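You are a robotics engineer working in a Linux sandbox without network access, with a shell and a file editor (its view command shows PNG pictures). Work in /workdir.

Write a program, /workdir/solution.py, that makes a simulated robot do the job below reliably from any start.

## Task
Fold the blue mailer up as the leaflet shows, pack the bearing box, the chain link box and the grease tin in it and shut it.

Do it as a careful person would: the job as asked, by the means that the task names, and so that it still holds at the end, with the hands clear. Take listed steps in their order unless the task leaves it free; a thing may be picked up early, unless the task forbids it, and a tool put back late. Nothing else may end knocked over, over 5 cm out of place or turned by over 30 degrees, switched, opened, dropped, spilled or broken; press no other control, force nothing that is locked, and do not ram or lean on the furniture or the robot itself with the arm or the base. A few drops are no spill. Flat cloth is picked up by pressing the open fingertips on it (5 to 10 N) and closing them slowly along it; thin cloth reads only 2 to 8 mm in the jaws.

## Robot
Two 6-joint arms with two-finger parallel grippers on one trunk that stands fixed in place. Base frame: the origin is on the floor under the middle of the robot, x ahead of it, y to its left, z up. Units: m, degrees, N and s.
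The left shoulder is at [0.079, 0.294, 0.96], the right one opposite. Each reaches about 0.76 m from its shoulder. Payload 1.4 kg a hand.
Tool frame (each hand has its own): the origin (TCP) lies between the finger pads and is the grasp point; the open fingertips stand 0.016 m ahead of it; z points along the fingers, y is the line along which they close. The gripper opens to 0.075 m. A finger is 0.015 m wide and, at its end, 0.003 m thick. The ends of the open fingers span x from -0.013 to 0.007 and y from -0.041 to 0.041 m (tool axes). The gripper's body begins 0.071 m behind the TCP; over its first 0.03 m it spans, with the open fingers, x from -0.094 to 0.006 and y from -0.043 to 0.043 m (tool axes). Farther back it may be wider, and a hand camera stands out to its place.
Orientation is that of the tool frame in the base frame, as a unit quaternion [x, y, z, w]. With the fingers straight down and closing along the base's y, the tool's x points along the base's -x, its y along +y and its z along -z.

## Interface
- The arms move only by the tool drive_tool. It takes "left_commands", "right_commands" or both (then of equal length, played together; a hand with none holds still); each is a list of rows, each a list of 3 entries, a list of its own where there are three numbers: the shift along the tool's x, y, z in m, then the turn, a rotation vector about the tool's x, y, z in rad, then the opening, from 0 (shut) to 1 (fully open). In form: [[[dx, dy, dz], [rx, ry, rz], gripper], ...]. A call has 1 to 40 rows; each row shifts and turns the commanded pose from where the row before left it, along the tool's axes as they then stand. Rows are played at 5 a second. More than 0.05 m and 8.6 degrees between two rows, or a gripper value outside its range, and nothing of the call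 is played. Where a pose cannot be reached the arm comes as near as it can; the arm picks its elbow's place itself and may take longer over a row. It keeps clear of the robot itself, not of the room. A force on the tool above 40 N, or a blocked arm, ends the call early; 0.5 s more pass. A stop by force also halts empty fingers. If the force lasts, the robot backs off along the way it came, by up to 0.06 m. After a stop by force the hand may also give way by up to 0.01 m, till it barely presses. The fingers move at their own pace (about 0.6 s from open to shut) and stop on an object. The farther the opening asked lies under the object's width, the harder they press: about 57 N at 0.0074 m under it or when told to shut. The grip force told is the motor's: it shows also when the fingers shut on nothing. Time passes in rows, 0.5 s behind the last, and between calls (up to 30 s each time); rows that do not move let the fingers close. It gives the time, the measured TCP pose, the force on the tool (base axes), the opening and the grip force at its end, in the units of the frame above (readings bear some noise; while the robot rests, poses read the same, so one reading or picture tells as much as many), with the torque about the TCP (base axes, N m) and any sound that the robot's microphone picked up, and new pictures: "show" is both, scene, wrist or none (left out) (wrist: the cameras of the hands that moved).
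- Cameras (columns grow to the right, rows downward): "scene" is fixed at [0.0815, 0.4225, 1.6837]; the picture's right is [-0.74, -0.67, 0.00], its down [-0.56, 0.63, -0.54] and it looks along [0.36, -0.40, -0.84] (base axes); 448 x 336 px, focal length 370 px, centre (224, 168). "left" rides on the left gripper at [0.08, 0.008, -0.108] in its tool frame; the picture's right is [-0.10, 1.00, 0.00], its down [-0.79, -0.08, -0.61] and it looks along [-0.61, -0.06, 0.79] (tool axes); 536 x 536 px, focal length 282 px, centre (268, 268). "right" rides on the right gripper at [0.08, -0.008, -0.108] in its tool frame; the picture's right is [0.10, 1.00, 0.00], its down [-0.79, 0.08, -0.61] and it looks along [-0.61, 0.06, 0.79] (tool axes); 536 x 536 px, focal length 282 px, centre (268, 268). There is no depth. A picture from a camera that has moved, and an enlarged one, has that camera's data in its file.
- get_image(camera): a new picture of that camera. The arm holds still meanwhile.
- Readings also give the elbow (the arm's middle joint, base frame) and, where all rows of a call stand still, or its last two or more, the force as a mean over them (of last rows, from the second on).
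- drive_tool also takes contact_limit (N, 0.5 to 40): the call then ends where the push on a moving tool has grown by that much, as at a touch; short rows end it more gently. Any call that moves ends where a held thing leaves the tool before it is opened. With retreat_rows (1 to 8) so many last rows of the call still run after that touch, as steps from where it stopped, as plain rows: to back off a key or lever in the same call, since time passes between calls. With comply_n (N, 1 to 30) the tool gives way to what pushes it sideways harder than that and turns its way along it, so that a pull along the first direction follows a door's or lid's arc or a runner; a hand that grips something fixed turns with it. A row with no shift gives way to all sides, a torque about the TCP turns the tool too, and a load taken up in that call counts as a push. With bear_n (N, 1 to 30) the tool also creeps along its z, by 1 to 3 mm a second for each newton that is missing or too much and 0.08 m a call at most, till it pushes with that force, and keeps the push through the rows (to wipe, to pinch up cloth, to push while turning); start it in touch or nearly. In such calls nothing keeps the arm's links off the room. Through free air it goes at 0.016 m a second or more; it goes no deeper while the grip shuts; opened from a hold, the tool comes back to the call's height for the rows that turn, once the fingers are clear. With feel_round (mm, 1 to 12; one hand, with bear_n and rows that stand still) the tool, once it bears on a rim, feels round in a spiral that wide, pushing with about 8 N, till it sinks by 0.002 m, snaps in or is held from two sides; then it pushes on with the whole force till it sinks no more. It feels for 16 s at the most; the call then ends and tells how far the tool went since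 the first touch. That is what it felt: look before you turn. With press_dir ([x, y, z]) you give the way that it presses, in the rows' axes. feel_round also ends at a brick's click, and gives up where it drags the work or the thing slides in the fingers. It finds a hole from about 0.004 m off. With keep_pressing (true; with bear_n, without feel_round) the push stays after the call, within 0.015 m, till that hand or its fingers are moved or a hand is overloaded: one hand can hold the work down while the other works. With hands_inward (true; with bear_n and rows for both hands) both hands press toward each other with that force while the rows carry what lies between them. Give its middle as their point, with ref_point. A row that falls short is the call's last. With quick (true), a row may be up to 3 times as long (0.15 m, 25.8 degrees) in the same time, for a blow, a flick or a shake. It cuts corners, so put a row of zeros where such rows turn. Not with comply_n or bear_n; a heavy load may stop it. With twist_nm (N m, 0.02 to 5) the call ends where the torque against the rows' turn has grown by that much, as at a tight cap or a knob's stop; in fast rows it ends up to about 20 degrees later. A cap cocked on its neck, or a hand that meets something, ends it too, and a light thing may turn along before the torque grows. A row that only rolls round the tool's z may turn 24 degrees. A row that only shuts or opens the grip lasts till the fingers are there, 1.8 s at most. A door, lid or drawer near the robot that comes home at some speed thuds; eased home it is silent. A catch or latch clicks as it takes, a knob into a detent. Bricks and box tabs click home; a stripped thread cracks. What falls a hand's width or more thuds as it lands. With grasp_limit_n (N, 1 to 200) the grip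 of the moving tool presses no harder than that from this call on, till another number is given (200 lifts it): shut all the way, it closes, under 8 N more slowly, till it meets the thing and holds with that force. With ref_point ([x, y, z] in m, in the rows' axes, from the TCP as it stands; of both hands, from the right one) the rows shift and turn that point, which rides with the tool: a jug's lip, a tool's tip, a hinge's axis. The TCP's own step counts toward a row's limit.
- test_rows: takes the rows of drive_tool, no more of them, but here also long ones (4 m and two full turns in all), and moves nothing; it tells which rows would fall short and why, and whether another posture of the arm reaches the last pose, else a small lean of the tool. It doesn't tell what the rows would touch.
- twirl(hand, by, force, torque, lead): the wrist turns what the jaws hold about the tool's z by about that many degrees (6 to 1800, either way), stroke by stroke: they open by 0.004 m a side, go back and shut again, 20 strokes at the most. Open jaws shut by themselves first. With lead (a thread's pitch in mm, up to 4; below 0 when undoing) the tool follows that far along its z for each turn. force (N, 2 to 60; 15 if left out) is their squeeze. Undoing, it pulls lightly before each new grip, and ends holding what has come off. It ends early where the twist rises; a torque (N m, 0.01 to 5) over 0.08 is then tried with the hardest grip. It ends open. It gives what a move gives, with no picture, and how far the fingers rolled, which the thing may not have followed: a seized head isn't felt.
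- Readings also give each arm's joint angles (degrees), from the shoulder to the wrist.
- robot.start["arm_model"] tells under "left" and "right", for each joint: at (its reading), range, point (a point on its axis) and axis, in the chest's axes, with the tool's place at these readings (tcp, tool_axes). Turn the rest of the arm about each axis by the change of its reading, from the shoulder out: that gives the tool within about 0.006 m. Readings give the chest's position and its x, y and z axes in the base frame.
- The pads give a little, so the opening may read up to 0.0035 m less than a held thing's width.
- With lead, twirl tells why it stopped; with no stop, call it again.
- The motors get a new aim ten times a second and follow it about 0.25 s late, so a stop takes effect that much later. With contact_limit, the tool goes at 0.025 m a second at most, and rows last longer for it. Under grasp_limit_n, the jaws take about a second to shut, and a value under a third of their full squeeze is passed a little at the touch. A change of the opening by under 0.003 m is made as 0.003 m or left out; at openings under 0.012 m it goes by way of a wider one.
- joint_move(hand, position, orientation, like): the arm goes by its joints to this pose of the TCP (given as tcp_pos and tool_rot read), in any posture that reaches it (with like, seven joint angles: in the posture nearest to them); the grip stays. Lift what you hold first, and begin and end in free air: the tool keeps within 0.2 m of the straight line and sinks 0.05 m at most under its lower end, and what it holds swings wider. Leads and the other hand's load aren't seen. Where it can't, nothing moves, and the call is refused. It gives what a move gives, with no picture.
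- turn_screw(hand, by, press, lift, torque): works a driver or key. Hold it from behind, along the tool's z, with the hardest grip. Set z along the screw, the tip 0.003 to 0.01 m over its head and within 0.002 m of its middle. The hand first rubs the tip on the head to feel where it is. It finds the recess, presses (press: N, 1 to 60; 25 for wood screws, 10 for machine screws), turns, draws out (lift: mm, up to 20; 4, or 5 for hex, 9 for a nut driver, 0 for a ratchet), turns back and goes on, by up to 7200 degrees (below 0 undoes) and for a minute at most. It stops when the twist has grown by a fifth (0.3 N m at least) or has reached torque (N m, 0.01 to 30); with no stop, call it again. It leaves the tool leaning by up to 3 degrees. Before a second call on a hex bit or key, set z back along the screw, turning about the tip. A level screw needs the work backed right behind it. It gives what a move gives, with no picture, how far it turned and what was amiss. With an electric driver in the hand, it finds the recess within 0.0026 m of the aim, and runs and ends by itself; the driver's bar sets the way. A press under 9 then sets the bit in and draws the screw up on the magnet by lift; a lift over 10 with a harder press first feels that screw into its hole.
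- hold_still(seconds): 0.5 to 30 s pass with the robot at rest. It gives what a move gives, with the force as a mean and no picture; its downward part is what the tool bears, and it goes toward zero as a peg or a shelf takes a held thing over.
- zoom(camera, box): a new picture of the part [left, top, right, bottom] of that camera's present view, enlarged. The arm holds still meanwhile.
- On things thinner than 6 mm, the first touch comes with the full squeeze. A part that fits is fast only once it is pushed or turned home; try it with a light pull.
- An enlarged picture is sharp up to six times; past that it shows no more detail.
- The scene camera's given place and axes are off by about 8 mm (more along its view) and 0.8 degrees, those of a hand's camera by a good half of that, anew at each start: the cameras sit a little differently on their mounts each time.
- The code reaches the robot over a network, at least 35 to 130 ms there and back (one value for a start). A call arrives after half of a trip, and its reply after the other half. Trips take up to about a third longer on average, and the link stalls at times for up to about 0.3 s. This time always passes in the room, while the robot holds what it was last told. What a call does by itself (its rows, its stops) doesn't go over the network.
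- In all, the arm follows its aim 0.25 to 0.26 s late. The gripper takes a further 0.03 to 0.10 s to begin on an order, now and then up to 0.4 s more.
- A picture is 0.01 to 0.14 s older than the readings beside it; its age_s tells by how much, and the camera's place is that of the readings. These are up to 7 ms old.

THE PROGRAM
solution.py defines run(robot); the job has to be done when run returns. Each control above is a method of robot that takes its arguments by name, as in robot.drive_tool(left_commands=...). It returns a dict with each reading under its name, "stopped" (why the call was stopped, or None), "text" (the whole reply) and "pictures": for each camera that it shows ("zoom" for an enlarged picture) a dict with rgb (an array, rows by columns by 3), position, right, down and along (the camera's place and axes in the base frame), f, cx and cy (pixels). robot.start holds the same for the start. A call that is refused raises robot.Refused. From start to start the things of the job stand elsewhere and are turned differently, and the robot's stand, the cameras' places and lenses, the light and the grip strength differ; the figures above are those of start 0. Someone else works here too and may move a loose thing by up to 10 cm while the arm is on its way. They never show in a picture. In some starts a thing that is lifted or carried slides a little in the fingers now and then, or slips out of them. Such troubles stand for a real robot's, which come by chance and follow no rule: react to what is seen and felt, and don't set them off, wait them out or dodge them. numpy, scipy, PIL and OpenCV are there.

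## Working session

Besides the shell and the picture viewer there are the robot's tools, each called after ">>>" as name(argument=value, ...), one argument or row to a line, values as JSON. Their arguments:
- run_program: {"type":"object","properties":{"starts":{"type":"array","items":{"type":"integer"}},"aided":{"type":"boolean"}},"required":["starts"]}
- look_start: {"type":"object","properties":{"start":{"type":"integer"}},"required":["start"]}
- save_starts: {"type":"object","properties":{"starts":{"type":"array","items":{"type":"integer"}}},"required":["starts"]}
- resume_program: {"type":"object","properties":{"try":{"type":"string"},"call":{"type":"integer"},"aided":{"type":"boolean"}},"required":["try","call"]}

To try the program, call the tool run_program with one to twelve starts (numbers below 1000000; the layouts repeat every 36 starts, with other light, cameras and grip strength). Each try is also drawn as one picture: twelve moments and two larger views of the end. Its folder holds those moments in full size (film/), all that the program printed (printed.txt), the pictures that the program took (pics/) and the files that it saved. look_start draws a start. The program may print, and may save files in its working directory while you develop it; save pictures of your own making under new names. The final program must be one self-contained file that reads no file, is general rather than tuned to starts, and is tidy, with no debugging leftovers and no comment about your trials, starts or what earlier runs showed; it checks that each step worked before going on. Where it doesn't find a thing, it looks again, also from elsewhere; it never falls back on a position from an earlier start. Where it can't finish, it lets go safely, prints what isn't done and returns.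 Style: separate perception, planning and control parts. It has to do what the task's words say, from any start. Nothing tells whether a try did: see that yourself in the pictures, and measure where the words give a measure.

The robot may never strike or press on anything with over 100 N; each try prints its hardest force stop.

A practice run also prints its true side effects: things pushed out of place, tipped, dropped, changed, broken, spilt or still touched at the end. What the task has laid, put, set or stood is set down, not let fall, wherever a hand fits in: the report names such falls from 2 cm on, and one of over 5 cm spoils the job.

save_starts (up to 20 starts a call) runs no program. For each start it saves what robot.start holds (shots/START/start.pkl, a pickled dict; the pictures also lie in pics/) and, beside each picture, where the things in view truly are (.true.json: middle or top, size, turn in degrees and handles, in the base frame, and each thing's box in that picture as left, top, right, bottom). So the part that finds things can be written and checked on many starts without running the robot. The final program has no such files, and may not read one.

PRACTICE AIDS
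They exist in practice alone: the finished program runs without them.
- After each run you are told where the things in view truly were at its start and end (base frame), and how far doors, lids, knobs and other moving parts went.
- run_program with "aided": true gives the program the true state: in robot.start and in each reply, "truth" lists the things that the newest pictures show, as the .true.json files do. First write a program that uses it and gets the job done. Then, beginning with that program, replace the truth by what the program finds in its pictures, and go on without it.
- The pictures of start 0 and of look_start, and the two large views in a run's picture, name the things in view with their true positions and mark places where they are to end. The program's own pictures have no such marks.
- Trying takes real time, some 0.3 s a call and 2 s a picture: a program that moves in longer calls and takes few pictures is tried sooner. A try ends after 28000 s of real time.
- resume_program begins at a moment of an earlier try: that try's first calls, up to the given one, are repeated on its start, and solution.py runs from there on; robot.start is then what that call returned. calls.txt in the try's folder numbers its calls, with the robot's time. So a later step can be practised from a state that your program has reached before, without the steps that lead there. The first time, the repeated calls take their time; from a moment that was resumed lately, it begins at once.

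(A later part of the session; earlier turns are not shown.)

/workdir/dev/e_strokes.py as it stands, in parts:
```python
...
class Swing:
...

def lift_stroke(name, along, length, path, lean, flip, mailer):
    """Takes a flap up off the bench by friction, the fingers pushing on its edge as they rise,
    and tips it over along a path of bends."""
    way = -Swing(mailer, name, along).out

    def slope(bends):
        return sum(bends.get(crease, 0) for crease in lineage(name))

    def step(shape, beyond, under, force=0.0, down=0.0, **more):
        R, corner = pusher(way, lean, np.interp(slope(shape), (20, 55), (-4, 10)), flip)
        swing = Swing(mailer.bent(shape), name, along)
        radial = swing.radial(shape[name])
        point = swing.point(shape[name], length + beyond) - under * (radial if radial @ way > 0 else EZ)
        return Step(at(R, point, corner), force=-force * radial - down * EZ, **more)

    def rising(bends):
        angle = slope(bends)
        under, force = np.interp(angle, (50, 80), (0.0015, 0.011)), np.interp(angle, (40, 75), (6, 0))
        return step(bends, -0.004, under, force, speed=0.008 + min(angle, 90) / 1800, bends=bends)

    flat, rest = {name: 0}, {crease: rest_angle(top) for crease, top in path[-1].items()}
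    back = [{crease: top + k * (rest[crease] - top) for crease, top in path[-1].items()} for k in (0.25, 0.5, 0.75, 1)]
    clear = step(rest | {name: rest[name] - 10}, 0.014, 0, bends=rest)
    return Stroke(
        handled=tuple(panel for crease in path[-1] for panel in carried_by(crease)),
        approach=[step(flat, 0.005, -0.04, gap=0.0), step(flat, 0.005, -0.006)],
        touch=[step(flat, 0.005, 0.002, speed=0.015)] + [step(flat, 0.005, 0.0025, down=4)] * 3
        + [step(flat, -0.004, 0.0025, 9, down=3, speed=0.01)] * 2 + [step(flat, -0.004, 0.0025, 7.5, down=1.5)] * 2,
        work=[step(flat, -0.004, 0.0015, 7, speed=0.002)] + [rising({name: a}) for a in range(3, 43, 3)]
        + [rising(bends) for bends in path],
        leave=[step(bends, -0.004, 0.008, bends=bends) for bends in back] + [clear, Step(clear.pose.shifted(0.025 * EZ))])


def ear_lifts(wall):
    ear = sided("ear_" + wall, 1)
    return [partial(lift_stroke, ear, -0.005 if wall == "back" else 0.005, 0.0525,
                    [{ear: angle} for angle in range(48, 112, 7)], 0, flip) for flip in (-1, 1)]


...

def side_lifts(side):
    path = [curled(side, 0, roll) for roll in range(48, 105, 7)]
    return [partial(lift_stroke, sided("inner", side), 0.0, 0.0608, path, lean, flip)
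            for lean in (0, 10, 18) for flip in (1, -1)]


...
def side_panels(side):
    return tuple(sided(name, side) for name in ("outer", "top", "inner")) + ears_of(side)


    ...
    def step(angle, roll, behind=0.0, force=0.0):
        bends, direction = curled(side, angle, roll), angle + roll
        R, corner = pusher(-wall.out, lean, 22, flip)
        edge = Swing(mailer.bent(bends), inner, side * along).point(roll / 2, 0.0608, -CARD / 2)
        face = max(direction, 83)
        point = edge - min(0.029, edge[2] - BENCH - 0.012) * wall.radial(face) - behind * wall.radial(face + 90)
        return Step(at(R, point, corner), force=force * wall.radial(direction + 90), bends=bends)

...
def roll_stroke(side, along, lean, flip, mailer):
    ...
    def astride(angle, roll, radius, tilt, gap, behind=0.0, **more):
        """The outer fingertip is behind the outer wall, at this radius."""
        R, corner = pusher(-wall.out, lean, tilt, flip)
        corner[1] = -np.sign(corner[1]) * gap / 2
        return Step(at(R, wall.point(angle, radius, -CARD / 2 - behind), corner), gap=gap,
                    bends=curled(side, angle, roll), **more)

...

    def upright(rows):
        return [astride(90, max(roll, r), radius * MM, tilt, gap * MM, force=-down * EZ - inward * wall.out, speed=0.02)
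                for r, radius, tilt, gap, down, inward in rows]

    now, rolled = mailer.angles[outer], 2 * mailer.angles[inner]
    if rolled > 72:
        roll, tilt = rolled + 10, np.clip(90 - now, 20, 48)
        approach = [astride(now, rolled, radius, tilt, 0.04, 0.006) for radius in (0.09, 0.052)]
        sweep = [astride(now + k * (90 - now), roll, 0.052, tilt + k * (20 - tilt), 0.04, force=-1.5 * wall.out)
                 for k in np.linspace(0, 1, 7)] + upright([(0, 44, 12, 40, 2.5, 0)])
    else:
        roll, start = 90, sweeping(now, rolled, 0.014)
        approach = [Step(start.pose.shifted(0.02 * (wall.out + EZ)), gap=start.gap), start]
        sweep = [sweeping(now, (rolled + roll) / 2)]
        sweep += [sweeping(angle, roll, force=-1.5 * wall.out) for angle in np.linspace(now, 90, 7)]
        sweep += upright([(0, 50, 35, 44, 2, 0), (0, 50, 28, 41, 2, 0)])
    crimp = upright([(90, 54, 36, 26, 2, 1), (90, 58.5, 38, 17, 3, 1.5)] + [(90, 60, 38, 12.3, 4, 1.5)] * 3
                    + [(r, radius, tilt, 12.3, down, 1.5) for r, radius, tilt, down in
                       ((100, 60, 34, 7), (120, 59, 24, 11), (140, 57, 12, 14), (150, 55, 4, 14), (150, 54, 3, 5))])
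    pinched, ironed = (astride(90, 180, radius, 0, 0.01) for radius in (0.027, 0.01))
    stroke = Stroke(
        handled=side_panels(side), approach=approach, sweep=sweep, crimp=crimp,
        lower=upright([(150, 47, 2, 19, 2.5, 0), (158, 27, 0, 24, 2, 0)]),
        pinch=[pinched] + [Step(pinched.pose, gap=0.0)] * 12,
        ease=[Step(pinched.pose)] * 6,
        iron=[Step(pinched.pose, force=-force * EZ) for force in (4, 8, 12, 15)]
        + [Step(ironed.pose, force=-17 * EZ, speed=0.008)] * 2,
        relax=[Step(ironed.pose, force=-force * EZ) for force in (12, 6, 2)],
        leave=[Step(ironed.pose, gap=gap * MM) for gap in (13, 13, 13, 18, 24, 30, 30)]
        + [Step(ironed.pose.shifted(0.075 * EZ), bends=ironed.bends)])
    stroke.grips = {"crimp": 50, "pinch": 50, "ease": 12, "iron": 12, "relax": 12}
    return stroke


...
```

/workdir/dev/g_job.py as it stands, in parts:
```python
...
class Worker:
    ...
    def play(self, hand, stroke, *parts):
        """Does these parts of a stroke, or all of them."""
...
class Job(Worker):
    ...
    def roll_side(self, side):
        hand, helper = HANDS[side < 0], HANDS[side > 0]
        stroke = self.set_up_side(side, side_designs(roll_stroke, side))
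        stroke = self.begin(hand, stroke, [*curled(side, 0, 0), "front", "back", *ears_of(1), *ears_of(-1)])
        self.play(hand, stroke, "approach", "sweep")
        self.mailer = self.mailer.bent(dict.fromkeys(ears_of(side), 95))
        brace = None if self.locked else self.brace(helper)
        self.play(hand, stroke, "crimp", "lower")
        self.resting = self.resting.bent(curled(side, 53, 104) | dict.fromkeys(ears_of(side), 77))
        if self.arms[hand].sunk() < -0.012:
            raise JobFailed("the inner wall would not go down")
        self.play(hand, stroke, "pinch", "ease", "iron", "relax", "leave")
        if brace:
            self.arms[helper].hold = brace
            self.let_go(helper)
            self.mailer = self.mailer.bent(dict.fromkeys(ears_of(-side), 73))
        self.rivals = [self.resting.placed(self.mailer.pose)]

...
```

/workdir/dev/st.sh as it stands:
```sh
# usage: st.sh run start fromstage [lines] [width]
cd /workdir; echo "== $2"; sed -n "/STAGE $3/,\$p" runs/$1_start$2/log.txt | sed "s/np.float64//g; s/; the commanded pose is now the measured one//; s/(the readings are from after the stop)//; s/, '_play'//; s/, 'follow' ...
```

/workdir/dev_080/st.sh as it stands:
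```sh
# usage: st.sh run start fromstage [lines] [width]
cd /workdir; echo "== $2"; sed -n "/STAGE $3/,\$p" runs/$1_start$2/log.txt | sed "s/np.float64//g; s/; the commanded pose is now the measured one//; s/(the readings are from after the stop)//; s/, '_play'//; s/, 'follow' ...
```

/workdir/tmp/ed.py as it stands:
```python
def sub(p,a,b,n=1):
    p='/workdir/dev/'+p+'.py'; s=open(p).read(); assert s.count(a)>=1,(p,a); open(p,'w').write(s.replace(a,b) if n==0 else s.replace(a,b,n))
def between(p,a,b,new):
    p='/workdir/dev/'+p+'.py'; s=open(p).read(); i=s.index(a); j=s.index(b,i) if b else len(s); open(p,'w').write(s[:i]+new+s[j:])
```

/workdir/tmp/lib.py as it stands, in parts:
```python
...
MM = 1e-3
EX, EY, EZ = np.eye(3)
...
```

>>> resume_program(
  try="080_start6",
  call=321,
  aided=true,
)

```text
start 6: the program ran to its end; ended at 1262 s after 203 calls; force stops 0; side effects: spares mailer left front ear is still touched; spares mailer right side is still touched; spares mailer right inner is still touched; spares mailer left back ear is still touched; picture: runs/084_start6/film.png
truly, at the start (base frame, m): blue mailer middle [0.473, 0.274, 0.741], turned -62.0 degrees; bearing box middle [0.553, -0.098, 0.752], turned -95.0 degrees; blue mailer inside top [0.477, 0.276, 0.743], turned -62.0 degrees; chain link box middle [0.48, -0.086, 0.752], turned -102.0 degrees; grease tin middle [0.409, -0.074, 0.753], turned -99.0 degrees; blue mailer front wall middle [0.396, 0.232, 0.741], turned to 0.0 degrees (shut 90.0, open 0.0); blue mailer left front ear middle [0.343, 0.334, 0.741], turned to -0.0 degrees (shut 90.0, open 0.0); blue mailer right front ear middle [0.452, 0.132, 0.741], turned to -0.0 degrees (shut 90.0,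 open 0.0); blue mailer left outer wall middle [0.414, 0.384, 0.741], turned to -0.0 degrees (shut 90.0, open 0.0); blue mailer left wall top middle [0.398, 0.415, 0.741], turned to 0.0 degrees (shut 90.0, open 0.0); blue mailer left inner wall middle [0.381, 0.445, 0.741], turned to 0.0 degrees (shut 90.0, open 0.0); blue mailer right outer wall middle [0.533, 0.164, 0.741], turned to -0.0 degrees (shut 90.0, open 0.0); blue mailer back wall middle [0.551, 0.316, 0.741], turned to -0.0 degrees (shut 90.0, open 0.0); blue mailer left back ear middle [0.495, 0.416, 0.741], turned to 0.0 degrees (shut 90.0, open 0.0); blue mailer right wall top middle [0.549, 0.133, 0.741], turned to 0.0 degrees (shut 90.0, open 0.0); blue mailer right inner wall middle [0.566, 0.103, 0.741], turned to 0.0 degrees (shut 90.0, open 0.0)
truly, at the end (base frame, m): blue mailer middle [0.345, 0.214, 0.741], turned -89.0 degrees; bearing box middle [0.552, -0.099, 0.752], turned -95.0 degrees; chain link box middle [0.479, -0.088, 0.752], turned -102.0 degrees; grease tin middle [0.408, -0.077, 0.753], turned -99.0 degrees; blue mailer right inner wall middle [0.346, 0.146, 0.789], turned to 98.4 degrees (shut 90.0, open 0.0); blue mailer right wall top middle [0.346, 0.121, 0.807], turned to 35.1 degrees (shut 90.0, open 0.0); blue mailer right outer wall middle [0.346, 0.12, 0.773], turned to 88.6 degrees (shut 90.0, open 0.0); blue mailer right front ear middle [0.315, 0.124, 0.771], turned to 89.5 degrees (shut 90.0, open 0.0); blue mailer left back ear middle [0.39, 0.319, 0.776], turned to 53.9 degrees (shut 90.0, open 0.0); blue mailer left front ear middle [0.313, 0.306, 0.771], turned to 84.6 degrees (shut 90.0, open 0.0); blue mailer left outer wall middle [0.343, 0.338, 0.75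], turned to 15.3 degrees (shut 90.0, open 0.0); blue mailer left wall top middle [0.343, 0.37, 0.761], turned to 36.5 degrees (shut 90.0, open 0.0); blue mailer left inner wall middle [0.342, 0.388, 0.79], turned to 7.0 degrees (shut 90.0, open 0.0); blue mailer front wall middle [0.289, 0.213, 0.773], turned to 91.5 degrees (shut 90.0, open 0.0); blue mailer left lid wing middle [0.437, 0.321, 0.854], turned to 0.0 degrees (shut 90.0, open 0.0); blue mailer back wall middle [0.411, 0.215, 0.772], turned to 71.6 degrees (shut 90.0, open 0.0)
truly, parts that move: blue mailer front wall turns from 90 (shut) to 0 (open) degrees: 0 at the start, 0 to 91.6 on the way, 91.5 at the end; blue mailer left front ear turns from 90 (shut) to 0 (open) degrees: -0 at the start, -0 to 134.9 on the way, 84.6 at the end; blue mailer right front ear turns from 90 (shut) to 0 (open) degrees: -0 at the start, -0 to 106.8 on the way, 89.5 at the end; blue mailer left outer wall turns from 90 (shut) to 0 (open) degrees: -0 at the start, -0 to 32.9 on the way, 15.3 at the end; blue mailer left wall top turns from 90 (shut) to 0 (open) degrees: 0 at the start, 0 to 37.3 on the way, 36.5 at the end; blue mailer left inner wall turns from 90 (shut) to 0 (open) degrees: 0 at the start, 0 to 7.3 on the way, 7 at the end; blue mailer right outer wall turns from 90 (shut) to 0 (open) degrees: -0 at the start, -0 to 94.5 on the way, 88.6 at the end; blue mailer back wall turns from 90 (shut) to 0 (open) degrees: -0 at the start, -0 to 79.8 on the way, 71.6 at the end
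```

```bash
cd /workdir; sh dev/st.sh 084 6 s09 90 150
```

```text
== 6
STAGE s09 roll in the right side wall #321 t748
plan R roll -1 -0.01 26 -1 m13 
plan L press left [0  0.055 0  ] (40, -50, 0) m10 
      #322 M=[0.373, 0.234, 0.741] -4 t0
  see#325 [0.373 0.229] -4 s0.76/219 innerL=23(7) innerR=20(29) 
  see#329 [0.374 0.233] -4 s0.96/231 innerL=23(7) innerR=19(29) 
     > approach err [0 0 0] F [-1 -2 -1] gap 20.5 41 11 29
      #332 ebR=103 efR=101 innerR=59 outerR=94 topR=25
     > sweep err [ 7 -1  2] F [-1 -4  4] gap 41.8 94 25 59
  see#335 [0.373 0.231] -4 s0.84/386 front=65 back=69 ebL=71 efL=71 innerL=23(7) ebR=95(103) innerR=42(60) 
plan L NONE brace_stroke 
plan L NONE brace_stroke 
plan L NONE brace_stroke 
plan L brace 1 0.044 24 1 m12 
  see#337 [0.372 0.23 ] -4 s0.88/258 innerL=22(7) ebR=95(102) innerR=44(60) 
     > approach err [-2  0 -1] F [1 0 1] gap 68.9 33 37 7
     > press err [ 0 -2  1] F [ 2  2 14] gap 68.6 33 37 7
      #340 ebL=82 ebR=90 efL=84 efR=90 innerR=67 outerR=90 topR=27
     > work err [1 4 2] F [ 0  3 12] gap 20.5 33 37 7
  see#342 [0.373 0.232] -4 s0.89/339 front=87(66) back=85(69) ebL=87(82) efL=90(84) innerL=23(7) ebR=95(90) efR=100(90) innerR=47(67) [efL, floor]
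      #343 innerR=114 outerR=87 topR=22
     > crimp2 err [ 4 -3 -5] F [2 2 0] gap 16.5 87 22 114
      #344 innerR=129 topR=11
     > crimp5 err [ 3 -1 -6] F [3 3 1] gap 13.2 88 11 129
      #345 topR=14
     > crimp6 err [ 0 -1 -8] F [-1 -2  5] gap 13.2 88 14 128
      #346 innerR=134 topR=19
     > crimp7 err [ 1 -1 -9] F [-1 -3  8] gap 13.0 90 19 134
      #347 topR=27
     > crimp8 err [  0  -1 -14] F [-2 -3 12] gap 13.5 90 27 133
      #348 topR=32
     > crimp9 err [ -1   0 -15] F [-1 -3 11] gap 13.5 90 32 131
     > crimp10 err [  1   2 -11] F [-2 -5  3] gap 13.2 90 34 130
      #350 front=88 topR=27
     > lower err [ 0  0 -3] F [-2 -5  2] gap 22.7 90 27 133
      #351 innerR=122 topR=57
     > pinch err [ 2 -1 -3] F [ 3  6 -3] gap 8.1 90 57 122
     > ease err [ 1 -1 -4] F [ 3  5 -1] gap 8.6 90 59 120
      #353 ebL=88 efL=89
     > iron err [ -4  -3 -13] F [-1 -1 16] gap 8.9 90 61 119
     > relax err [-2 -1 -8] F [0 0 6] gap 8.9 90 61 119
      #355 ebR=84 efR=85 innerR=78 outerR=52 topR=34
     > leave err [ 1 -5 -5] F [ 0 -1 -1] gap 30.2 52 34 78
      #356 ebL=71 ebR=79 efL=72 efR=74
  see#358 [0.373 0.23 ] -4 s0.71/443 front=73(88) back=79(69) innerL=22(7) ebR=95(79) efR=100(74) outerR=84(52) innerR=88(78) [outerR, innerR]
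  see#358 [0.373 0.23 ] -4 s0.87/423 front=73(88) back=79(69) innerL=22(7) efR=78(74) outerR=51 innerR=56(78) 
      #359 back=80 front=73
  see#360 [0.373 0.23 ] -4 s0.75/599 front=73 back=79 innerL=22(7) ebR=95(79) efR=100(74) outerR=84(52) innerR=88(78) [outerR]
  see#360 [0.373 0.23 ] -4 s0.88/612 front=73 back=79 innerL=22(7) efR=78(74) outerR=52 innerR=56(78) 
  see#360 [0.373 0.23 ] -4 s0.88/613 front=73 back=79 innerL=22(7) efR=79(74) outerR=52 innerR=56(78) 
plan R roll -1 -0.01 26 -1 m13 
plan L press left [-0.008 0.055 0  ] (40, -50, 0) m6 
plan L press left [-0.008 0.025 0  ] (28, -50, 45) m14 
  see#363 [0.373 0.23 ] -4 s0.90/293 innerL=22(7) efR=79(74) innerR=56(78) 
  see#367 [0.375 0.232] -5 s0.83/256 innerL=22(7) efR=77(74) innerR=56(78) 
      #368 ebR=82 efR=104 outerR=66
      #369 efR=107
     > approach err [3 4 6] F [-1 -3  6] gap 40.5 67 35 76
      #371 ebR=89 efR=89 innerR=102 outerR=89
     > sweep err [  1  -3 -10] F [-2 -3  2] gap 40.2 89 34 102
  see#374 [0.373 0.227] -5 s0.84/375 front=73 back=76 ebL=71 efL=72 innerL=22(7) ebR=95(89) innerR=70(103) 
  see#376 [0.372 0.228] -4 s0.84/567 front=73 back=78 ebL=71 efL=72 innerL=22(7) ebR=95(89) efR=94(89) innerR=70(103) 
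  see#376 [0.372 0.228] -4 s0.83/568 front=73 back=78 ebL=71 efL=72 innerL=22(7) ebR=95(89) innerR=70(103) 
plan L brace 1 0.034 24 1 m13 
  see#378 [0.37  0.227] -4 s0.89/229 innerL=22(7) ebR=95(89) efR=94(89) outerR=86(89) innerR=69(102) 
      #379 topR=36 M=[0.371, 0.23, 0.741] -4 t0
     > approach err [-2  2 -1] F [0 0 1] gap 72.1 32 37 7
     > press err [-2 -1  1] F [ 2  3 15] gap 71.8 32 37 7
      #381 ebL=92 efL=99 outerR=86
     > work err [ 0 -3  0] F [ 2  2 13] gap 38.1 32 37 7
      #382 efL=102
      #383 ebL=95
  see#383 [0.372 0.228] -5 s0.83/268 front=89(74) back=84(77) ebL=92(95) efL=92(103) innerL=23(7) ebR=95(89) efR=94(89) innerR=69(101) [floor]
      #384 ebL=99 innerR=132 outerR=89 topR=16 M=[0.373, 0.225, 0.741] -1 t0
     > crimp2 err [  0  -7 -16] F [1 5 0] gap 20.0 89 16 132
      #385 innerR=146 topR=-2
     > crimp5 err [ -1  -7 -15] F [2 6 0] gap 17.0 90 -2 146
      #386 topR=3
     > crimp6 err [ -4  -7 -16] F [-1  0  5] gap 15.9 90 3 144
      #387 innerR=134 topR=24
     > crimp7 err [ -4  -9 -16] F [-2 -3  9] gap 13.5 90 24 134
      #388 innerR=127 topR=42
     > crimp8 err [ -5 -10 -24] F [-1 -3 10] gap 13.0 90 42 127
      #389 topR=48
     > crimp9 err [ -6 -10 -28] F [-1 -4  8] gap 13.0 90 48 125
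      #390 topR=50
      #391 efL=106
     > crimp10 err [-10  -8 -25] F [-2 -6 -1] gap 11.1 90 51 124
      #392 innerR=129 topR=35
     > lower err [ -5 -11  -9] F [-3 -8  1] gap 22.7 90 35 129
```

```bash
cd /workdir; for s in 1 2 3 5 6 7 9 13 18 20 21 25; do echo -n "$s: "; sed -n '/STAGE s07/,/STAGE s09/p' runs/080_start$s/log.txt | grep -E "^ +#[0-9]+ " | grep -oE "(inner|outer|top)[LR]=-?[0-9]+" | sed 's/inner/i/; s/outer/o/' | head -34 | tr '\n' ' '; echo; done; ls tmp | tr '\n' ' '; grep -h "> " runs/08[12]_start*/log.txt | grep -E "die|crimp|sweep|pinch|iron|work" | head -50 | cut -c1-90
```

```text
1: iR=52 iR=61 iR=29 iR=50 oR=87 iR=29 oR=42 iL=20 iL=7 oR=39 iL=3 iL=16 oL=65 iL=7 oL=30 
2: iR=23 iR=43 iR=19 iR=34 oR=84 iR=19 oR=40 iL=16 iL=5 oR=30 iL=1 iL=13 oL=3 iL=5 oL=0 
3: iR=30 iR=63 iR=30 iR=60 oR=78 iR=31 oR=37 iL=20 iL=7 
5: iR=4 iR=19 iR=7 
6: iR=38 iR=61 iR=28 iR=50 oR=86 iR=29 oR=41 iL=22 iL=18 iL=7 iL=15 oL=71 iL=7 oL=33 
7: iR=30 iR=64 iR=24 iR=62 oR=74 iR=33 oR=35 iL=19 iL=6 iL=2 iL=16 iL=6 oR=32 
9: iR=3 iR=18 iR=7 iR=15 oR=58 iR=5 oR=25 iL=22 oL=3 iL=8 oL=0 iL=18 oL=74 iL=9 oL=34 
13: iR=4 iR=19 iR=7 
18: iR=25 iR=51 iR=24 iR=42 oR=82 iR=24 oR=39 iL=19 iL=7 
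20: iR=21 iR=60 iR=28 iR=52 oR=84 iR=28 oR=40 oR=37 
21: iR=37 iR=60 iR=28 iR=50 oR=84 iR=28 oR=40 iL=14 iL=5 iL=1 
25: iR=20 iR=7 iR=71 iR=35 iR=76 oR=70 iR=41 oR=32 iL=16 iL=6 iL=12 oL=76 iL=6 oL=35 
a.png a1.txt a2.txt all.py b.png bg1.txt bg2.txt body.py body2.py body3.py body4.py cal.py cal2.py carry.py d.sh drags.py dry.py e1.py e2.py e3.py e4.py e5.py e6.py e_ulid_old.py ed.py errs.pkl errs.py ext.py fing.py geo.py h.py items.png kp.py ld.py lib.py lib_bg.py m.png o25.txt o3.txt old1 pk.py pk2.py q1.py q2.py q3.py q4.py q5.py q6.py q7.py q8.py q9.py reach.py rect.png rect.py sc0.png sc1.png scan.py see.py sp.py sp2.py sp3.py st t.py t2.py t3.py t4.py tab.py tips.py top.png top.py turn_ear.txt tv.py      > sweep err [ 6 -1  2] F [-1 -3  3] gap 42.1 95 26 60 66 69
     > work err [1 3 1] F [0 0 9] gap 22.4 33 37 7 66 69
     > work err [ -6  -2 -17] F [-1 -1  1] gap 28.4 90 29 132 66 69
     > pinch err [ -4  -4 -10] F [ 2  4 -4] gap 8.4 90 58 121 66 69
     > iron err [ -9  -5 -13] F [-2 -2 20] gap 8.9 90 61 119 66 69
     > sweep err [ 2  0 -3] F [-2 -6  0] gap 40.2 89 32 76 72 77
     > work err [-10  -1 -13] F [0 0 0] gap 10.3 24 37 7 72 77
     > sweep err [14  9 18] F [ 0 -3  5] gap 40.0 62 35 76 73 76
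     > work err [-8  5 -6] F [-2  4 17] gap 38.6 0 36 7 73 76
     > work err [39 -4 45] F [ -2 -11  14] gap 28.4 58 27 85 73 76
     > sweep err [ 5 -1  4] F [-1 -4  3] gap 40.6 94 35 49 66 70
     > work err [-16  -7 -19] F [0 1 1] gap 10.1 34 40 7 66 70
     > sweep err [ 4 -1  2] F [-2 -4  3] gap 39.8 90 42 49 64 72
     > work err [-25  -2 -23] F [ 0 -1  1] gap 22.6 20 39 6 64 72
```

```bash
cd /workdir; sed -n '/^def roll_stroke/,/^def side_designs/p' dev_080/e_strokes.py | tail -32; grep -l "click" runs/*/log.txt | tr '\n' ' '; sh dev/st.sh 084 6 s09 200 150 | tail -22
```

```text
        tilt, gap, reach = (np.interp(angle, (45, 75, 90), values)
                            for values in ((22, 36, 44), (0.02, 0.046, 0.046), (0.036, 0.032, 0.028)))
        R, corner = pusher(-wall.out, lean, tilt, flip)
        corner[1] = np.sign(corner[1]) * (gap / 2 + 0.002)
        bends = curled(side, angle, roll)
        point = Swing(mailer.bent(bends), inner, side * along).point(roll / 2, reach, -CARD / 2 - behind)
        return Step(at(R, point, corner), gap=gap, bends=bends, **more)

    now, rolled = mailer.angles[outer], 2 * mailer.angles[inner]
    roll, start = max(rolled, 62), sweeping(now, rolled, 0.014)
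    sweep = [sweeping(now, (rolled + roll) / 2)] + [sweeping(angle, roll, force=-1.5 * wall.out)
                                                    for angle in np.linspace(now, 90, 7)]
    rolling = [astride(90, max(roll, r), radius * MM, tilt, gap * MM, force=-2 * EZ, speed=0.02)
               for r, radius, tilt, gap in ((75, 50, 35, 44), (90, 48, 25, 41), (115, 45, 10, 37),
                                            (135, 36, 3, 36), (150, 20, 0, 37))]
    pinched, ironed = (astride(90, 180, radius, 0, 0.01) for radius in (0.02, 0.01))
    stroke = Stroke(
        handled=side_panels(side),
        approach=[Step(start.pose.shifted(0.02 * (wall.out + EZ)), gap=start.gap), start],
        sweep=sweep + rolling[:2], work=rolling[2:],
        pinch=[pinched] + [Step(pinched.pose, gap=0.0)] * 15,
        ease=[Step(pinched.pose)] * 6,
        iron=[Step(pinched.pose, force=-force * EZ) for force in (5, 10, 15)]
        + [Step(ironed.pose, force=-18 * EZ, speed=0.008)] * 2,
        relax=[Step(ironed.pose, force=-force * EZ) for force in (12, 6, 2)],
        leave=[Step(ironed.pose, gap=gap * MM) for gap in (13, 13, 13, 18, 24, 30, 30)]
        + [Step(ironed.pose.shifted(0.075 * EZ), bends=ironed.bends)])
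    stroke.grips = {"pinch": 50, "ease": 14, "iron": 14, "relax": 14}
    return stroke


def side_designs(stroke, side):
runs/060_start0/log.txt runs/064_start0/log.txt runs/065_start0/log.txt plan R roll -1 -0.01 20 -1 m13 
plan L press left [0  0.055 0  ] (40, -50, 0) m7 
plan L press left [0  0.04 0 ] (28, -25, 45) m15 4s
  see#463 [0.363 0.22 ] -7 s0.93/213 innerL=22(7) efR=78(75) innerR=56(82) 
  see#469 [0.363 0.221] -7 s0.82/295 innerL=22(7) innerR=57(82) 
      #470 ebR=83 efR=90 outerR=60
     > approach err [2 2 5] F [-2 -2  4] gap 40.2 60 31 81
      #473 ebR=89 efR=89 innerR=98 outerR=88
     > sweep err [ 0 -1 -5] F [-2 -4  2] gap 40.2 88 29 98
      #474 innerR=102
  see#476 [0.363 0.219] -7 s0.92/342 front=72 back=74 ebL=71 efL=78 innerL=23(7) ebR=95(89) innerR=66(102) 
plan L NONE brace_stroke 
plan L brace 1 0.038 24 1 m14 
      #477 topR=34
  see#478 [0.36  0.217] -6 s0.92/310 innerL=21(7) ebR=95(89) innerR=66(102) 
     > approach err [ 2 -4  8] F [0 1 2] gap 68.3 26 37 7
      #482 efL=71
     > press err [-11 -11  -7] F [0 0 2] gap 68.3 26 37 7
     > work err [-13  -9 -10] F [0 0 1] gap 31.3 26 36 7
FAIL the fingers have slipped off the ears [work, attempt, close_side, roll_side, brace]
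free_hands #483
      #485 ebR=75 efR=74 innerR=78 outerR=53 topR=32
```

```bash
cd /workdir; sh dev/st.sh 084 6 s09 200 130 | sed -n '91,150p' | grep -v "see#\|plan L NONE"; for r in 064 065; do grep -B14 -A1 "click" runs/${r}_start0/log.txt | cut -c1-120 | grep -v "see#" | head -40; done
```

```text
     > lower err [ -5 -11  -9] F [-3 -8  1] gap 22.7 90 35 129
      #393 efL=112 innerR=122 topR=57 M=[0.37, 0.226, 0.743] -3 t1
     > pinch err [-5 -6 -4] F [2 4 0] gap 8.4 90 57 122
     > ease err [-5 -6 -6] F [ 2  4 -2] gap 8.9 90 59 120
      #395 efL=108
     > iron err [ -8  -8 -12] F [-2 -2 17] gap 9.2 90 60 119
     > relax err [-7 -6 -8] F [-1 -2  6] gap 9.2 90 60 119
      #397 ebL=93 ebR=84 efL=103 efR=84 innerR=84 outerR=53 topR=33
     > leave err [ 0 -3 -5] F [ 0  0 -2] gap 29.7 53 33 84
      #398 ebL=71 ebR=79 efL=72 efR=76 innerR=81 M=[0.371, 0.222, 0.741] -3 t0
plan R roll -1 -0.01 26 -1 m14 
plan L press left [-0.008 0.055 0  ] (40, -50, 0) m5 
plan L press left [-0.008 0.025 0  ] (28, -50, 45) m14 
      #404 back=80
      #412 efR=99 outerR=63
     > approach err [2 2 5] F [-2 -2  5] gap 40.0 63 32 80
      #415 ebR=89 efR=89 innerR=98 outerR=87 topR=29
     > sweep err [-1 -1 -5] F [-2 -4  2] gap 40.0 87 29 98
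      #416 innerR=102
plan L brace 1 0.034 24 1 m14 
      #419 topR=36
      #421 M=[0.37, 0.218, 0.741] -3 t0
     > approach err [ 1 -2  3] F [-1  0  2] gap 74.5 32 37 7
     > press err [-2 -3  2] F [ 0  2 13] gap 74.2 32 37 7
      #425 ebL=103 efL=113 outerR=86
     > work err [ -2 -12   1] F [ 0  1 11] gap 38.1 32 37 7
      #428 efL=126 innerR=128 outerR=89 topR=21 M=[0.371, 0.214, 0.741] -1 t0
     > crimp2 err [ -3  -6 -16] F [ 3  5 -2] gap 20.5 89 21 128
      #429 ebL=80 efL=112 innerR=140 topR=8 M=[0.363, 0.212, 0.743] 7 t1
     > crimp5 err [ -2  -9 -15] F [2 4 1] gap 15.9 90 8 140
      #430 ebL=76 efL=108 topR=13
     > crimp6 err [ -5 -10 -16] F [-2 -1  4] gap 14.6 90 13 138
      #431 innerR=131 topR=30
     > crimp7 err [ -4 -10 -15] F [ 0 -3  8] gap 13.2 90 30 131
      #432 innerR=128 topR=42
      #433 ebL=72 innerR=123 outerL=25 topR=51 M=[0.364, 0.207, 0.742] 6 t0
     > crimp8 err [-12 -15 -35] F [2 1 8] gap 13.2 90 51 123
      #434 topR=55
     > crimp9 err [-12 -17 -38] F [ 0 -5  6] gap 13.2 90 55 122
      #435 efL=112 M=[0.364, 0.21, 0.746] 5 t2
     > crimp10 err [-13 -12 -29] F [-2 -5  0] gap 12.7 90 56 121
      #436 efL=114 front=82 innerR=123 topR=43 M=[0.368, 0.216, 0.741] 6 t0
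     > lower err [ -8 -11  -8] F [-3 -5  2] gap 22.4 90 43 123
      #437 efL=135 topR=58 M=[0.374, 0.22, 0.742] -1 t0
     > pinch err [-9 -4 -7] F [ 1  4 -1] gap 8.4 90 58 122
     > ease err [-9 -3 -9] F [ 2  4 -1] gap 8.9 90 59 120
     > iron err [-13  -4 -13] F [-3 -1 18] gap 9.2 90 61 119
     > relax err [-12  -2  -8] F [0 0 7] gap 9.2 90 61 119
      #441 efL=107 innerR=106 topR=39 M=[0.369, 0.196, 0.761] 1 t12
     > leave err [ -5 -11 -11] F [-1 -2 -2] gap 30.0 88 39 106
      #367 innerR=49 topR=98 M=[0.382, 0.231, 0.741] -3.0 t0
    work err [ 2  3 -1] F [-1 -4  2] gap 36.6
      #368 innerR=111 topR=69
    pinch err [ 4  1 -1] F [ 1  2 -2] gap 8.5
    ease err [ 2  2 -2] F [ 1  4 -1] gap 9.0
      #370 innerR=100 topR=80
   SOUND 370 click, click
    iron err [-3  1 -2] F [-2 -2 22] gap 9.2
plan left roll_stroke 1 -0.01 26 -1 m15
hold right (-0.01, 26) 13.7
      #382 M=[0.38, 0.231, 0.741] -3.0 t0
    press err [ -4   1 -13] F [-1  2 13] gap 9.7
      #389 ebL=90 efL=90 innerL=19 outerL=90 topL=78
    sweep err [ 4  2 -1] F [3 2 2] gap 40.0
      #390 innerL=48 topL=99
    work err [4 1 0] F [0 0 4] gap 36.3
      #391 innerL=108 topL=72
    pinch err [4 1 2] F [-3 -1  4] gap 8.5
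    ease err [4 0 1] F [-3 -2  4] gap 9.0
      #393 innerL=100 topL=81
   SOUND 393 click, click
    iron err [ 1 -1  0] F [-1  0 20] gap 9.2
```

```bash
cd /workdir; python3 - <<'E'
import sys; sys.path.insert(0,'tmp')
from ed import *
sub('e_strokes','''def lift_stroke(name, along, length, path, lean, flip, mailer):
    """Takes a flap up off the bench by friction, the fingers pushing on its edge as they rise,
    and tips it over along a path of bends."""''','''def lift_stroke(name, along, length, push, path, lean, flip, mailer):
    """Takes a flap up off the bench by friction, the fingers pushing on its edge as they rise,
    and tips it over along a path of bends."""''')
sub('e_strokes','''        under, force = np.interp(angle, (50, 80), (0.0015, 0.011)), np.interp(angle, (40, 75), (6, 0))
''','''        under, force = np.interp(angle, (50, 80), (0.0015, 0.011)), np.interp(angle, (10, 24, 40, 75), (6, push, push, 0))
''')
sub('e_strokes','''        work=[step(flat, -0.004, 0.0015, 7, speed=0.002)] + [rising({name: a}) for a in range(3, 43, 3)]
        + [rising(bends) for bends in path],''','''        work=[step(flat, -0.004, 0.0015, 7, speed=0.002)]
        + [rising({name: a / slope({name: 1})}) for a in range(3, 43, 3)] + [rising(bends) for bends in path],''')
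sub('e_strokes',"0.005, 0.0525,\n","0.005, 0.0525, 6,\n")
sub('e_strokes','''def side_lifts(side):
    path''','''def side_lifts(side):
    """The push is light: a hard one would bend the wrong one of the two creases at the wall's top."""
    path''')
sub('e_strokes',"0.0, 0.0608, path,","0.0, 0.0608, 3, path,")
between('e_strokes','    crimp = upright(','    pinched, ironed','')
sub('e_strokes','''        handled=side_panels(side), approach=approach, sweep=sweep, crimp=crimp,
        lower=upright([(150, 47, 2, 19, 2.5, 0), (158, 27, 0, 24, 2, 0)]),''','''        handled=side_panels(side), approach=approach, sweep=sweep,
        lower=upright([(115, 45, 10, 37, 2, 0), (135, 36, 3, 36, 2, 0), (150, 25, 0, 36, 2, 0)]),''')
sub('e_strokes',"for radius in (0.027, 0.01))","for radius in (0.025, 0.01))")
sub('e_strokes',"force=-17 * EZ, speed=0.008","force=-18 * EZ, speed=0.008")
sub('e_strokes','''{"crimp": 50, "pinch": 50, "ease": 12, "iron": 12, "relax": 12}''','''{"pinch": 50, "ease": 14, "iron": 14, "relax": 14}''')
sub('e_strokes','''    def upright(rows):
        return [astride(90, max(roll, r), radius * MM, tilt, gap * MM, force=-down * EZ - inward * wall.out, speed=0.02)
                for r, radius, tilt, gap, down, inward in rows]''','''    def upright(*rows):
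        return [astride(90, max(roll, r), radius * MM, tilt, gap * MM, force=-2 * EZ, speed=0.02)
                for r, radius, tilt, gap in rows]''')
sub('e_strokes',"upright([(0, 44, 12, 40, 2.5, 0)])","upright((0, 44, 12, 40))")
sub('e_strokes',"upright([(0, 50, 35, 44, 2, 0), (0, 50, 28, 41, 2, 0)])","upright((0, 50, 35, 44), (0, 48, 25, 41))")
sub('e_strokes',"upright([(115, 45, 10, 37, 2, 0), (135, 36, 3, 36, 2, 0), (150, 25, 0, 36, 2, 0)])","upright((115, 45, 10, 37), (135, 36, 3, 36), (150, 25, 0, 36))")
sub('g_job','self.play(hand, stroke, "crimp", "lower")','self.play(hand, stroke, "lower")')
E
sed -n '/^def roll_stroke/,/^def side_designs/p' dev/e_strokes.py | tail -32; cat tmp/all.py; cat dev/g_kpack.py dev/g_llid.py
```

```text
    def upright(*rows):
        return [astride(90, max(roll, r), radius * MM, tilt, gap * MM, force=-2 * EZ, speed=0.02)
                for r, radius, tilt, gap in rows]

    now, rolled = mailer.angles[outer], 2 * mailer.angles[inner]
    if rolled > 72:
        roll, tilt = rolled + 10, np.clip(90 - now, 20, 48)
        approach = [astride(now, rolled, radius, tilt, 0.04, 0.006) for radius in (0.09, 0.052)]
        sweep = [astride(now + k * (90 - now), roll, 0.052, tilt + k * (20 - tilt), 0.04, force=-1.5 * wall.out)
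                 for k in np.linspace(0, 1, 7)] + upright((0, 44, 12, 40))
    else:
        roll, start = 90, sweeping(now, rolled, 0.014)
        approach = [Step(start.pose.shifted(0.02 * (wall.out + EZ)), gap=start.gap), start]
        sweep = [sweeping(now, (rolled + roll) / 2)]
        sweep += [sweeping(angle, roll, force=-1.5 * wall.out) for angle in np.linspace(now, 90, 7)]
        sweep += upright((0, 50, 35, 44), (0, 48, 25, 41))
    pinched, ironed = (astride(90, 180, radius, 0, 0.01) for radius in (0.025, 0.01))
    stroke = Stroke(
        handled=side_panels(side), approach=approach, sweep=sweep,
        lower=upright((115, 45, 10, 37), (135, 36, 3, 36), (150, 25, 0, 36)),
        pinch=[pinched] + [Step(pinched.pose, gap=0.0)] * 12,
        ease=[Step(pinched.pose)] * 6,
        iron=[Step(pinched.pose, force=-force * EZ) for force in (4, 8, 12, 15)]
        + [Step(ironed.pose, force=-18 * EZ, speed=0.008)] * 2,
        relax=[Step(ironed.pose, force=-force * EZ) for force in (12, 6, 2)],
        leave=[Step(ironed.pose, gap=gap * MM) for gap in (13, 13, 13, 18, 24, 30, 30)]
        + [Step(ironed.pose.shifted(0.075 * EZ), bends=ironed.bends)])
    stroke.grips = {"pinch": 50, "ease": 14, "iron": 14, "relax": 14}
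    return stroke


def side_designs(stroke, side):
from dry import *
make_dry()
for k in map(int,sys.argv[1:]):
    job=fresh(k); t=time.time(); print('==',k,job.mailer.pose.p[:2],round(heading(job.mailer.pose.R[:,0])))
    try: job.work(); [job.park(h) for h in HANDS]
    except JobFailed as e: pass
    print('robot t',round(job.body.robot.t),'cpu',round(time.time()-t))

    # ---- packing ----

    def look_down(self, hand, x, y):
        """Looks at a place on the bench from above, and notes the spares that show."""
        posture = overhead_posture(self.arms[hand].model, hand, np.array([x, y, SPARE_LEVEL]), self.space(hand))
        if posture is None:
            return {}
        self.go(hand, posture, FULL_GAP)
        view = self.body.look(hand)
        seen = {spare: pose for spare in SPARES if (pose := find_spare(view, spare))}
        self.spares |= seen
        self.tray = {spare: pose.p for spare, pose in seen.items()} | self.tray
        return seen

    def search(self, spare):
        last = [self.spares[spare].p[:2]] if spare in self.spares else []
        for place in last + LOOKOUTS + [self.mailer.pose.p[:2]]:
            if spare in self.look_down("right", *place):
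                return
        raise JobFailed(f"the {spare.name} is nowhere to be seen")

    def is_packed(self, spare):
        """Whether the spare lies in the mailer, clear of where the lid's flaps go."""
        corners = self.mailer.pose.inverse() @ self.spares[spare] @ spare.corners
        return bool(np.all(np.abs(corners[:, :2] - [0.003, 0]) < [0.054, 0.082]))

    def holds(self, stroke):
        return abs(self.body.gap("right") - stroke.width + 0.001) < 0.005

    def plan_packing(self, spare):
        """A stroke that packs the spare; if the mailer must stand elsewhere for it, that is done instead."""
        designs, room = pack_designs(spare, self.spares[spare]), self.room(without=spare)
        for place, brushing in product([self.mailer.pose, *PACK_PLACES], ((), ("tuck",))):
            mailer = self.mailer.placed(place)
            space = Space(mailer.cloud(brushing), self.arms["left"].spheres(), room)
            stroke = choose_stroke(self.arms["right"].model, mailer, designs, lambda *_: space, 7)
            if stroke is not None and stroke.merit > 2.5:
                if place is self.mailer.pose:
                    return stroke
                self.place(place)
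                self.let_go("right")
                return None
        raise JobFailed(f"there is no room to take the {spare.name}")

    def pick(self, spare, stroke):
        """Takes the spare up and returns the stroke as it was done; None if the spare has moved."""
        self.go("right", stroke.postures[0], stroke.steps()[0].gap, rest=3)
        self.body.move("right", stroke.parts["approach"], rest=4)
        self.arms["right"].learn_lag()
        pose = find_spare(self.body.look("right"), spare)
        if pose is None or np.linalg.norm(pose.p - self.spares[spare].p) > 0.012:
            self.body.move("right", stroke.parts["lift"][1:])
            return None
        self.spares[spare] = Pose(pose.p, self.spares[spare].R)
        stroke = drawn_up(partial(pack_stroke, spare, self.spares[spare], *stroke.design.args[2:]), self.mailer)
        self.play("right", stroke, "grasp", "lift")
        return stroke

    def lay_in(self, stroke):
        """Carries what the right hand holds into the mailer; False if it is lost on the way."""
        arm = self.arms["right"]
        self.go("right", posture_for(arm.model, stroke.parts["carry"][0].pose), load=stroke.load)
        self.glance(HANDS, ("lid", "tuck"))
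        if not self.holds(stroke):
            return False
        stroke = stroke.design(self.mailer)
        self.play("right", stroke, "lower")
        arm.learn_lag()
        self.play("right", stroke, "lay", "leave")
        return True

    def put_back(self, stroke):
        """Sets what the right hand holds down where it was taken from."""
        above, taken = stroke.parts["lift"][-1].pose, stroke.parts["grasp"][0].pose
        self.body.withdraw("right", max(0, above.p[2] - self.arms["right"].pose().p[2]) * EZ, release=False)
        self.go("right", posture_for(self.arms["right"].model, above), load=stroke.load)
        self.body.move("right", [Step(taken.shifted(0.01 * EZ)), Step(taken, speed=0.012)]
                       + [Step(taken, gap=stroke.width + 0.01)] * 6 + [Step(above)])

    def pack(self, spare):
        for _ in range(7):
            self.search(spare)
            if self.is_packed(spare):
                return
            stroke = self.plan_packing(spare)
            stroke = stroke and self.pick(spare, stroke)
            try:
                if stroke and self.holds(stroke) and self.lay_in(stroke):
                    self.spares[spare] = self.mailer.pose @ Pose(spare.slot)
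                    return
            except JobFailed:
                if self.holds(stroke) and self.arms["right"].gap < stroke.width:
                    self.put_back(stroke)
                raise
        raise JobFailed(f"the {spare.name} could not be packed")

    def pack_all(self):
        self.busy = "right", {}
        if not self.spares and not is_near(self.mailer.pose, PACK_PLACES[0], 0.01, 3):
            self.place(PACK_PLACES[0])
        self.let_go("right")
        self.park("left")
        for spare in SPARES:
            if spare not in self.spares:
                self.search(spare)
        for _ in range(3):
            for spare in SPARES:
                if not self.is_packed(spare):
                    self.pack(spare)
            seen = self.look_down("right", *self.mailer.pose.p[:2])
            self.glance(["right"])
            for spare in set(SPARES) - set(seen):
                self.search(spare)
            if all(map(self.is_packed, SPARES)):
                self.spares = {}
                return
        raise JobFailed("the spares do not all lie in the mailer")

    # ---- the lid ----

    def bend_wing(self, side):
        wing, hand = sided("wing", side), HANDS[side < 0]
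        for _ in range(4):
            if self.mailer.angles[wing] > 83:
                return
            groups = [partial(steered_designs, partial(push_stroke, wing, side * along, 0.041, 168, 0.028))
                      for along in (0.005, 0.015)]
            stroke = self.set_up(LID_PLACE, hand, groups, partial(front_clasps, -side, force=12))
            self.perform(hand, stroke, {"lid": 6, wing: 15})
        raise JobFailed(f"the {wing} would not bend")

    def set_up_lid(self, designs):
        return self.set_up(TUCK_PLACE, "right", [designs], steady_holds)

    def bend_tuck(self):
        for _ in range(4):
            if self.mailer.angles["tuck"] > 42:
                return
            self.perform("right", self.set_up_lid(tuck_bend_designs()), {"lid": 10, "tuck": 12})
        raise JobFailed("the tuck flap would not bend")

    def tuck_in(self):
        watch = {"lid": 12, "tuck": 12}
        stroke = self.begin("right", self.set_up_lid(lid_designs(tuck_in_stroke)), watch)
        self.play("right", stroke)
        self.rivals.append(self.mailer.bent({"lid": 54, "tuck": 60}))
        self.play("right", shut_stroke(*stroke.design.args, self.mailer), "work", "leave")
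        self.observe(watch, mover="right")

    def shut_lid(self):
        for _ in range(5):
            if self.mailer.opening() < 4:
                return
            if self.mailer.opening() < 22 and self.mailer.angles["tuck"] > 80:
                self.perform("right", self.set_up_lid(lid_designs(shut_stroke)), {"lid": 8, "tuck": 5})
            else:
                self.tuck_in()
        raise JobFailed("the lid would not stay shut")


def run(robot):
    job = Job(robot)
    try:
        job.work()
        for hand in HANDS:
            job.park(hand)
    except JobFailed as trouble:
        print(f"Stopped: {trouble}.")
        for name, _ in job.left_to_do:
            print("Not done:", name)
        with suppress(JobFailed):
            job.free_hands()
```

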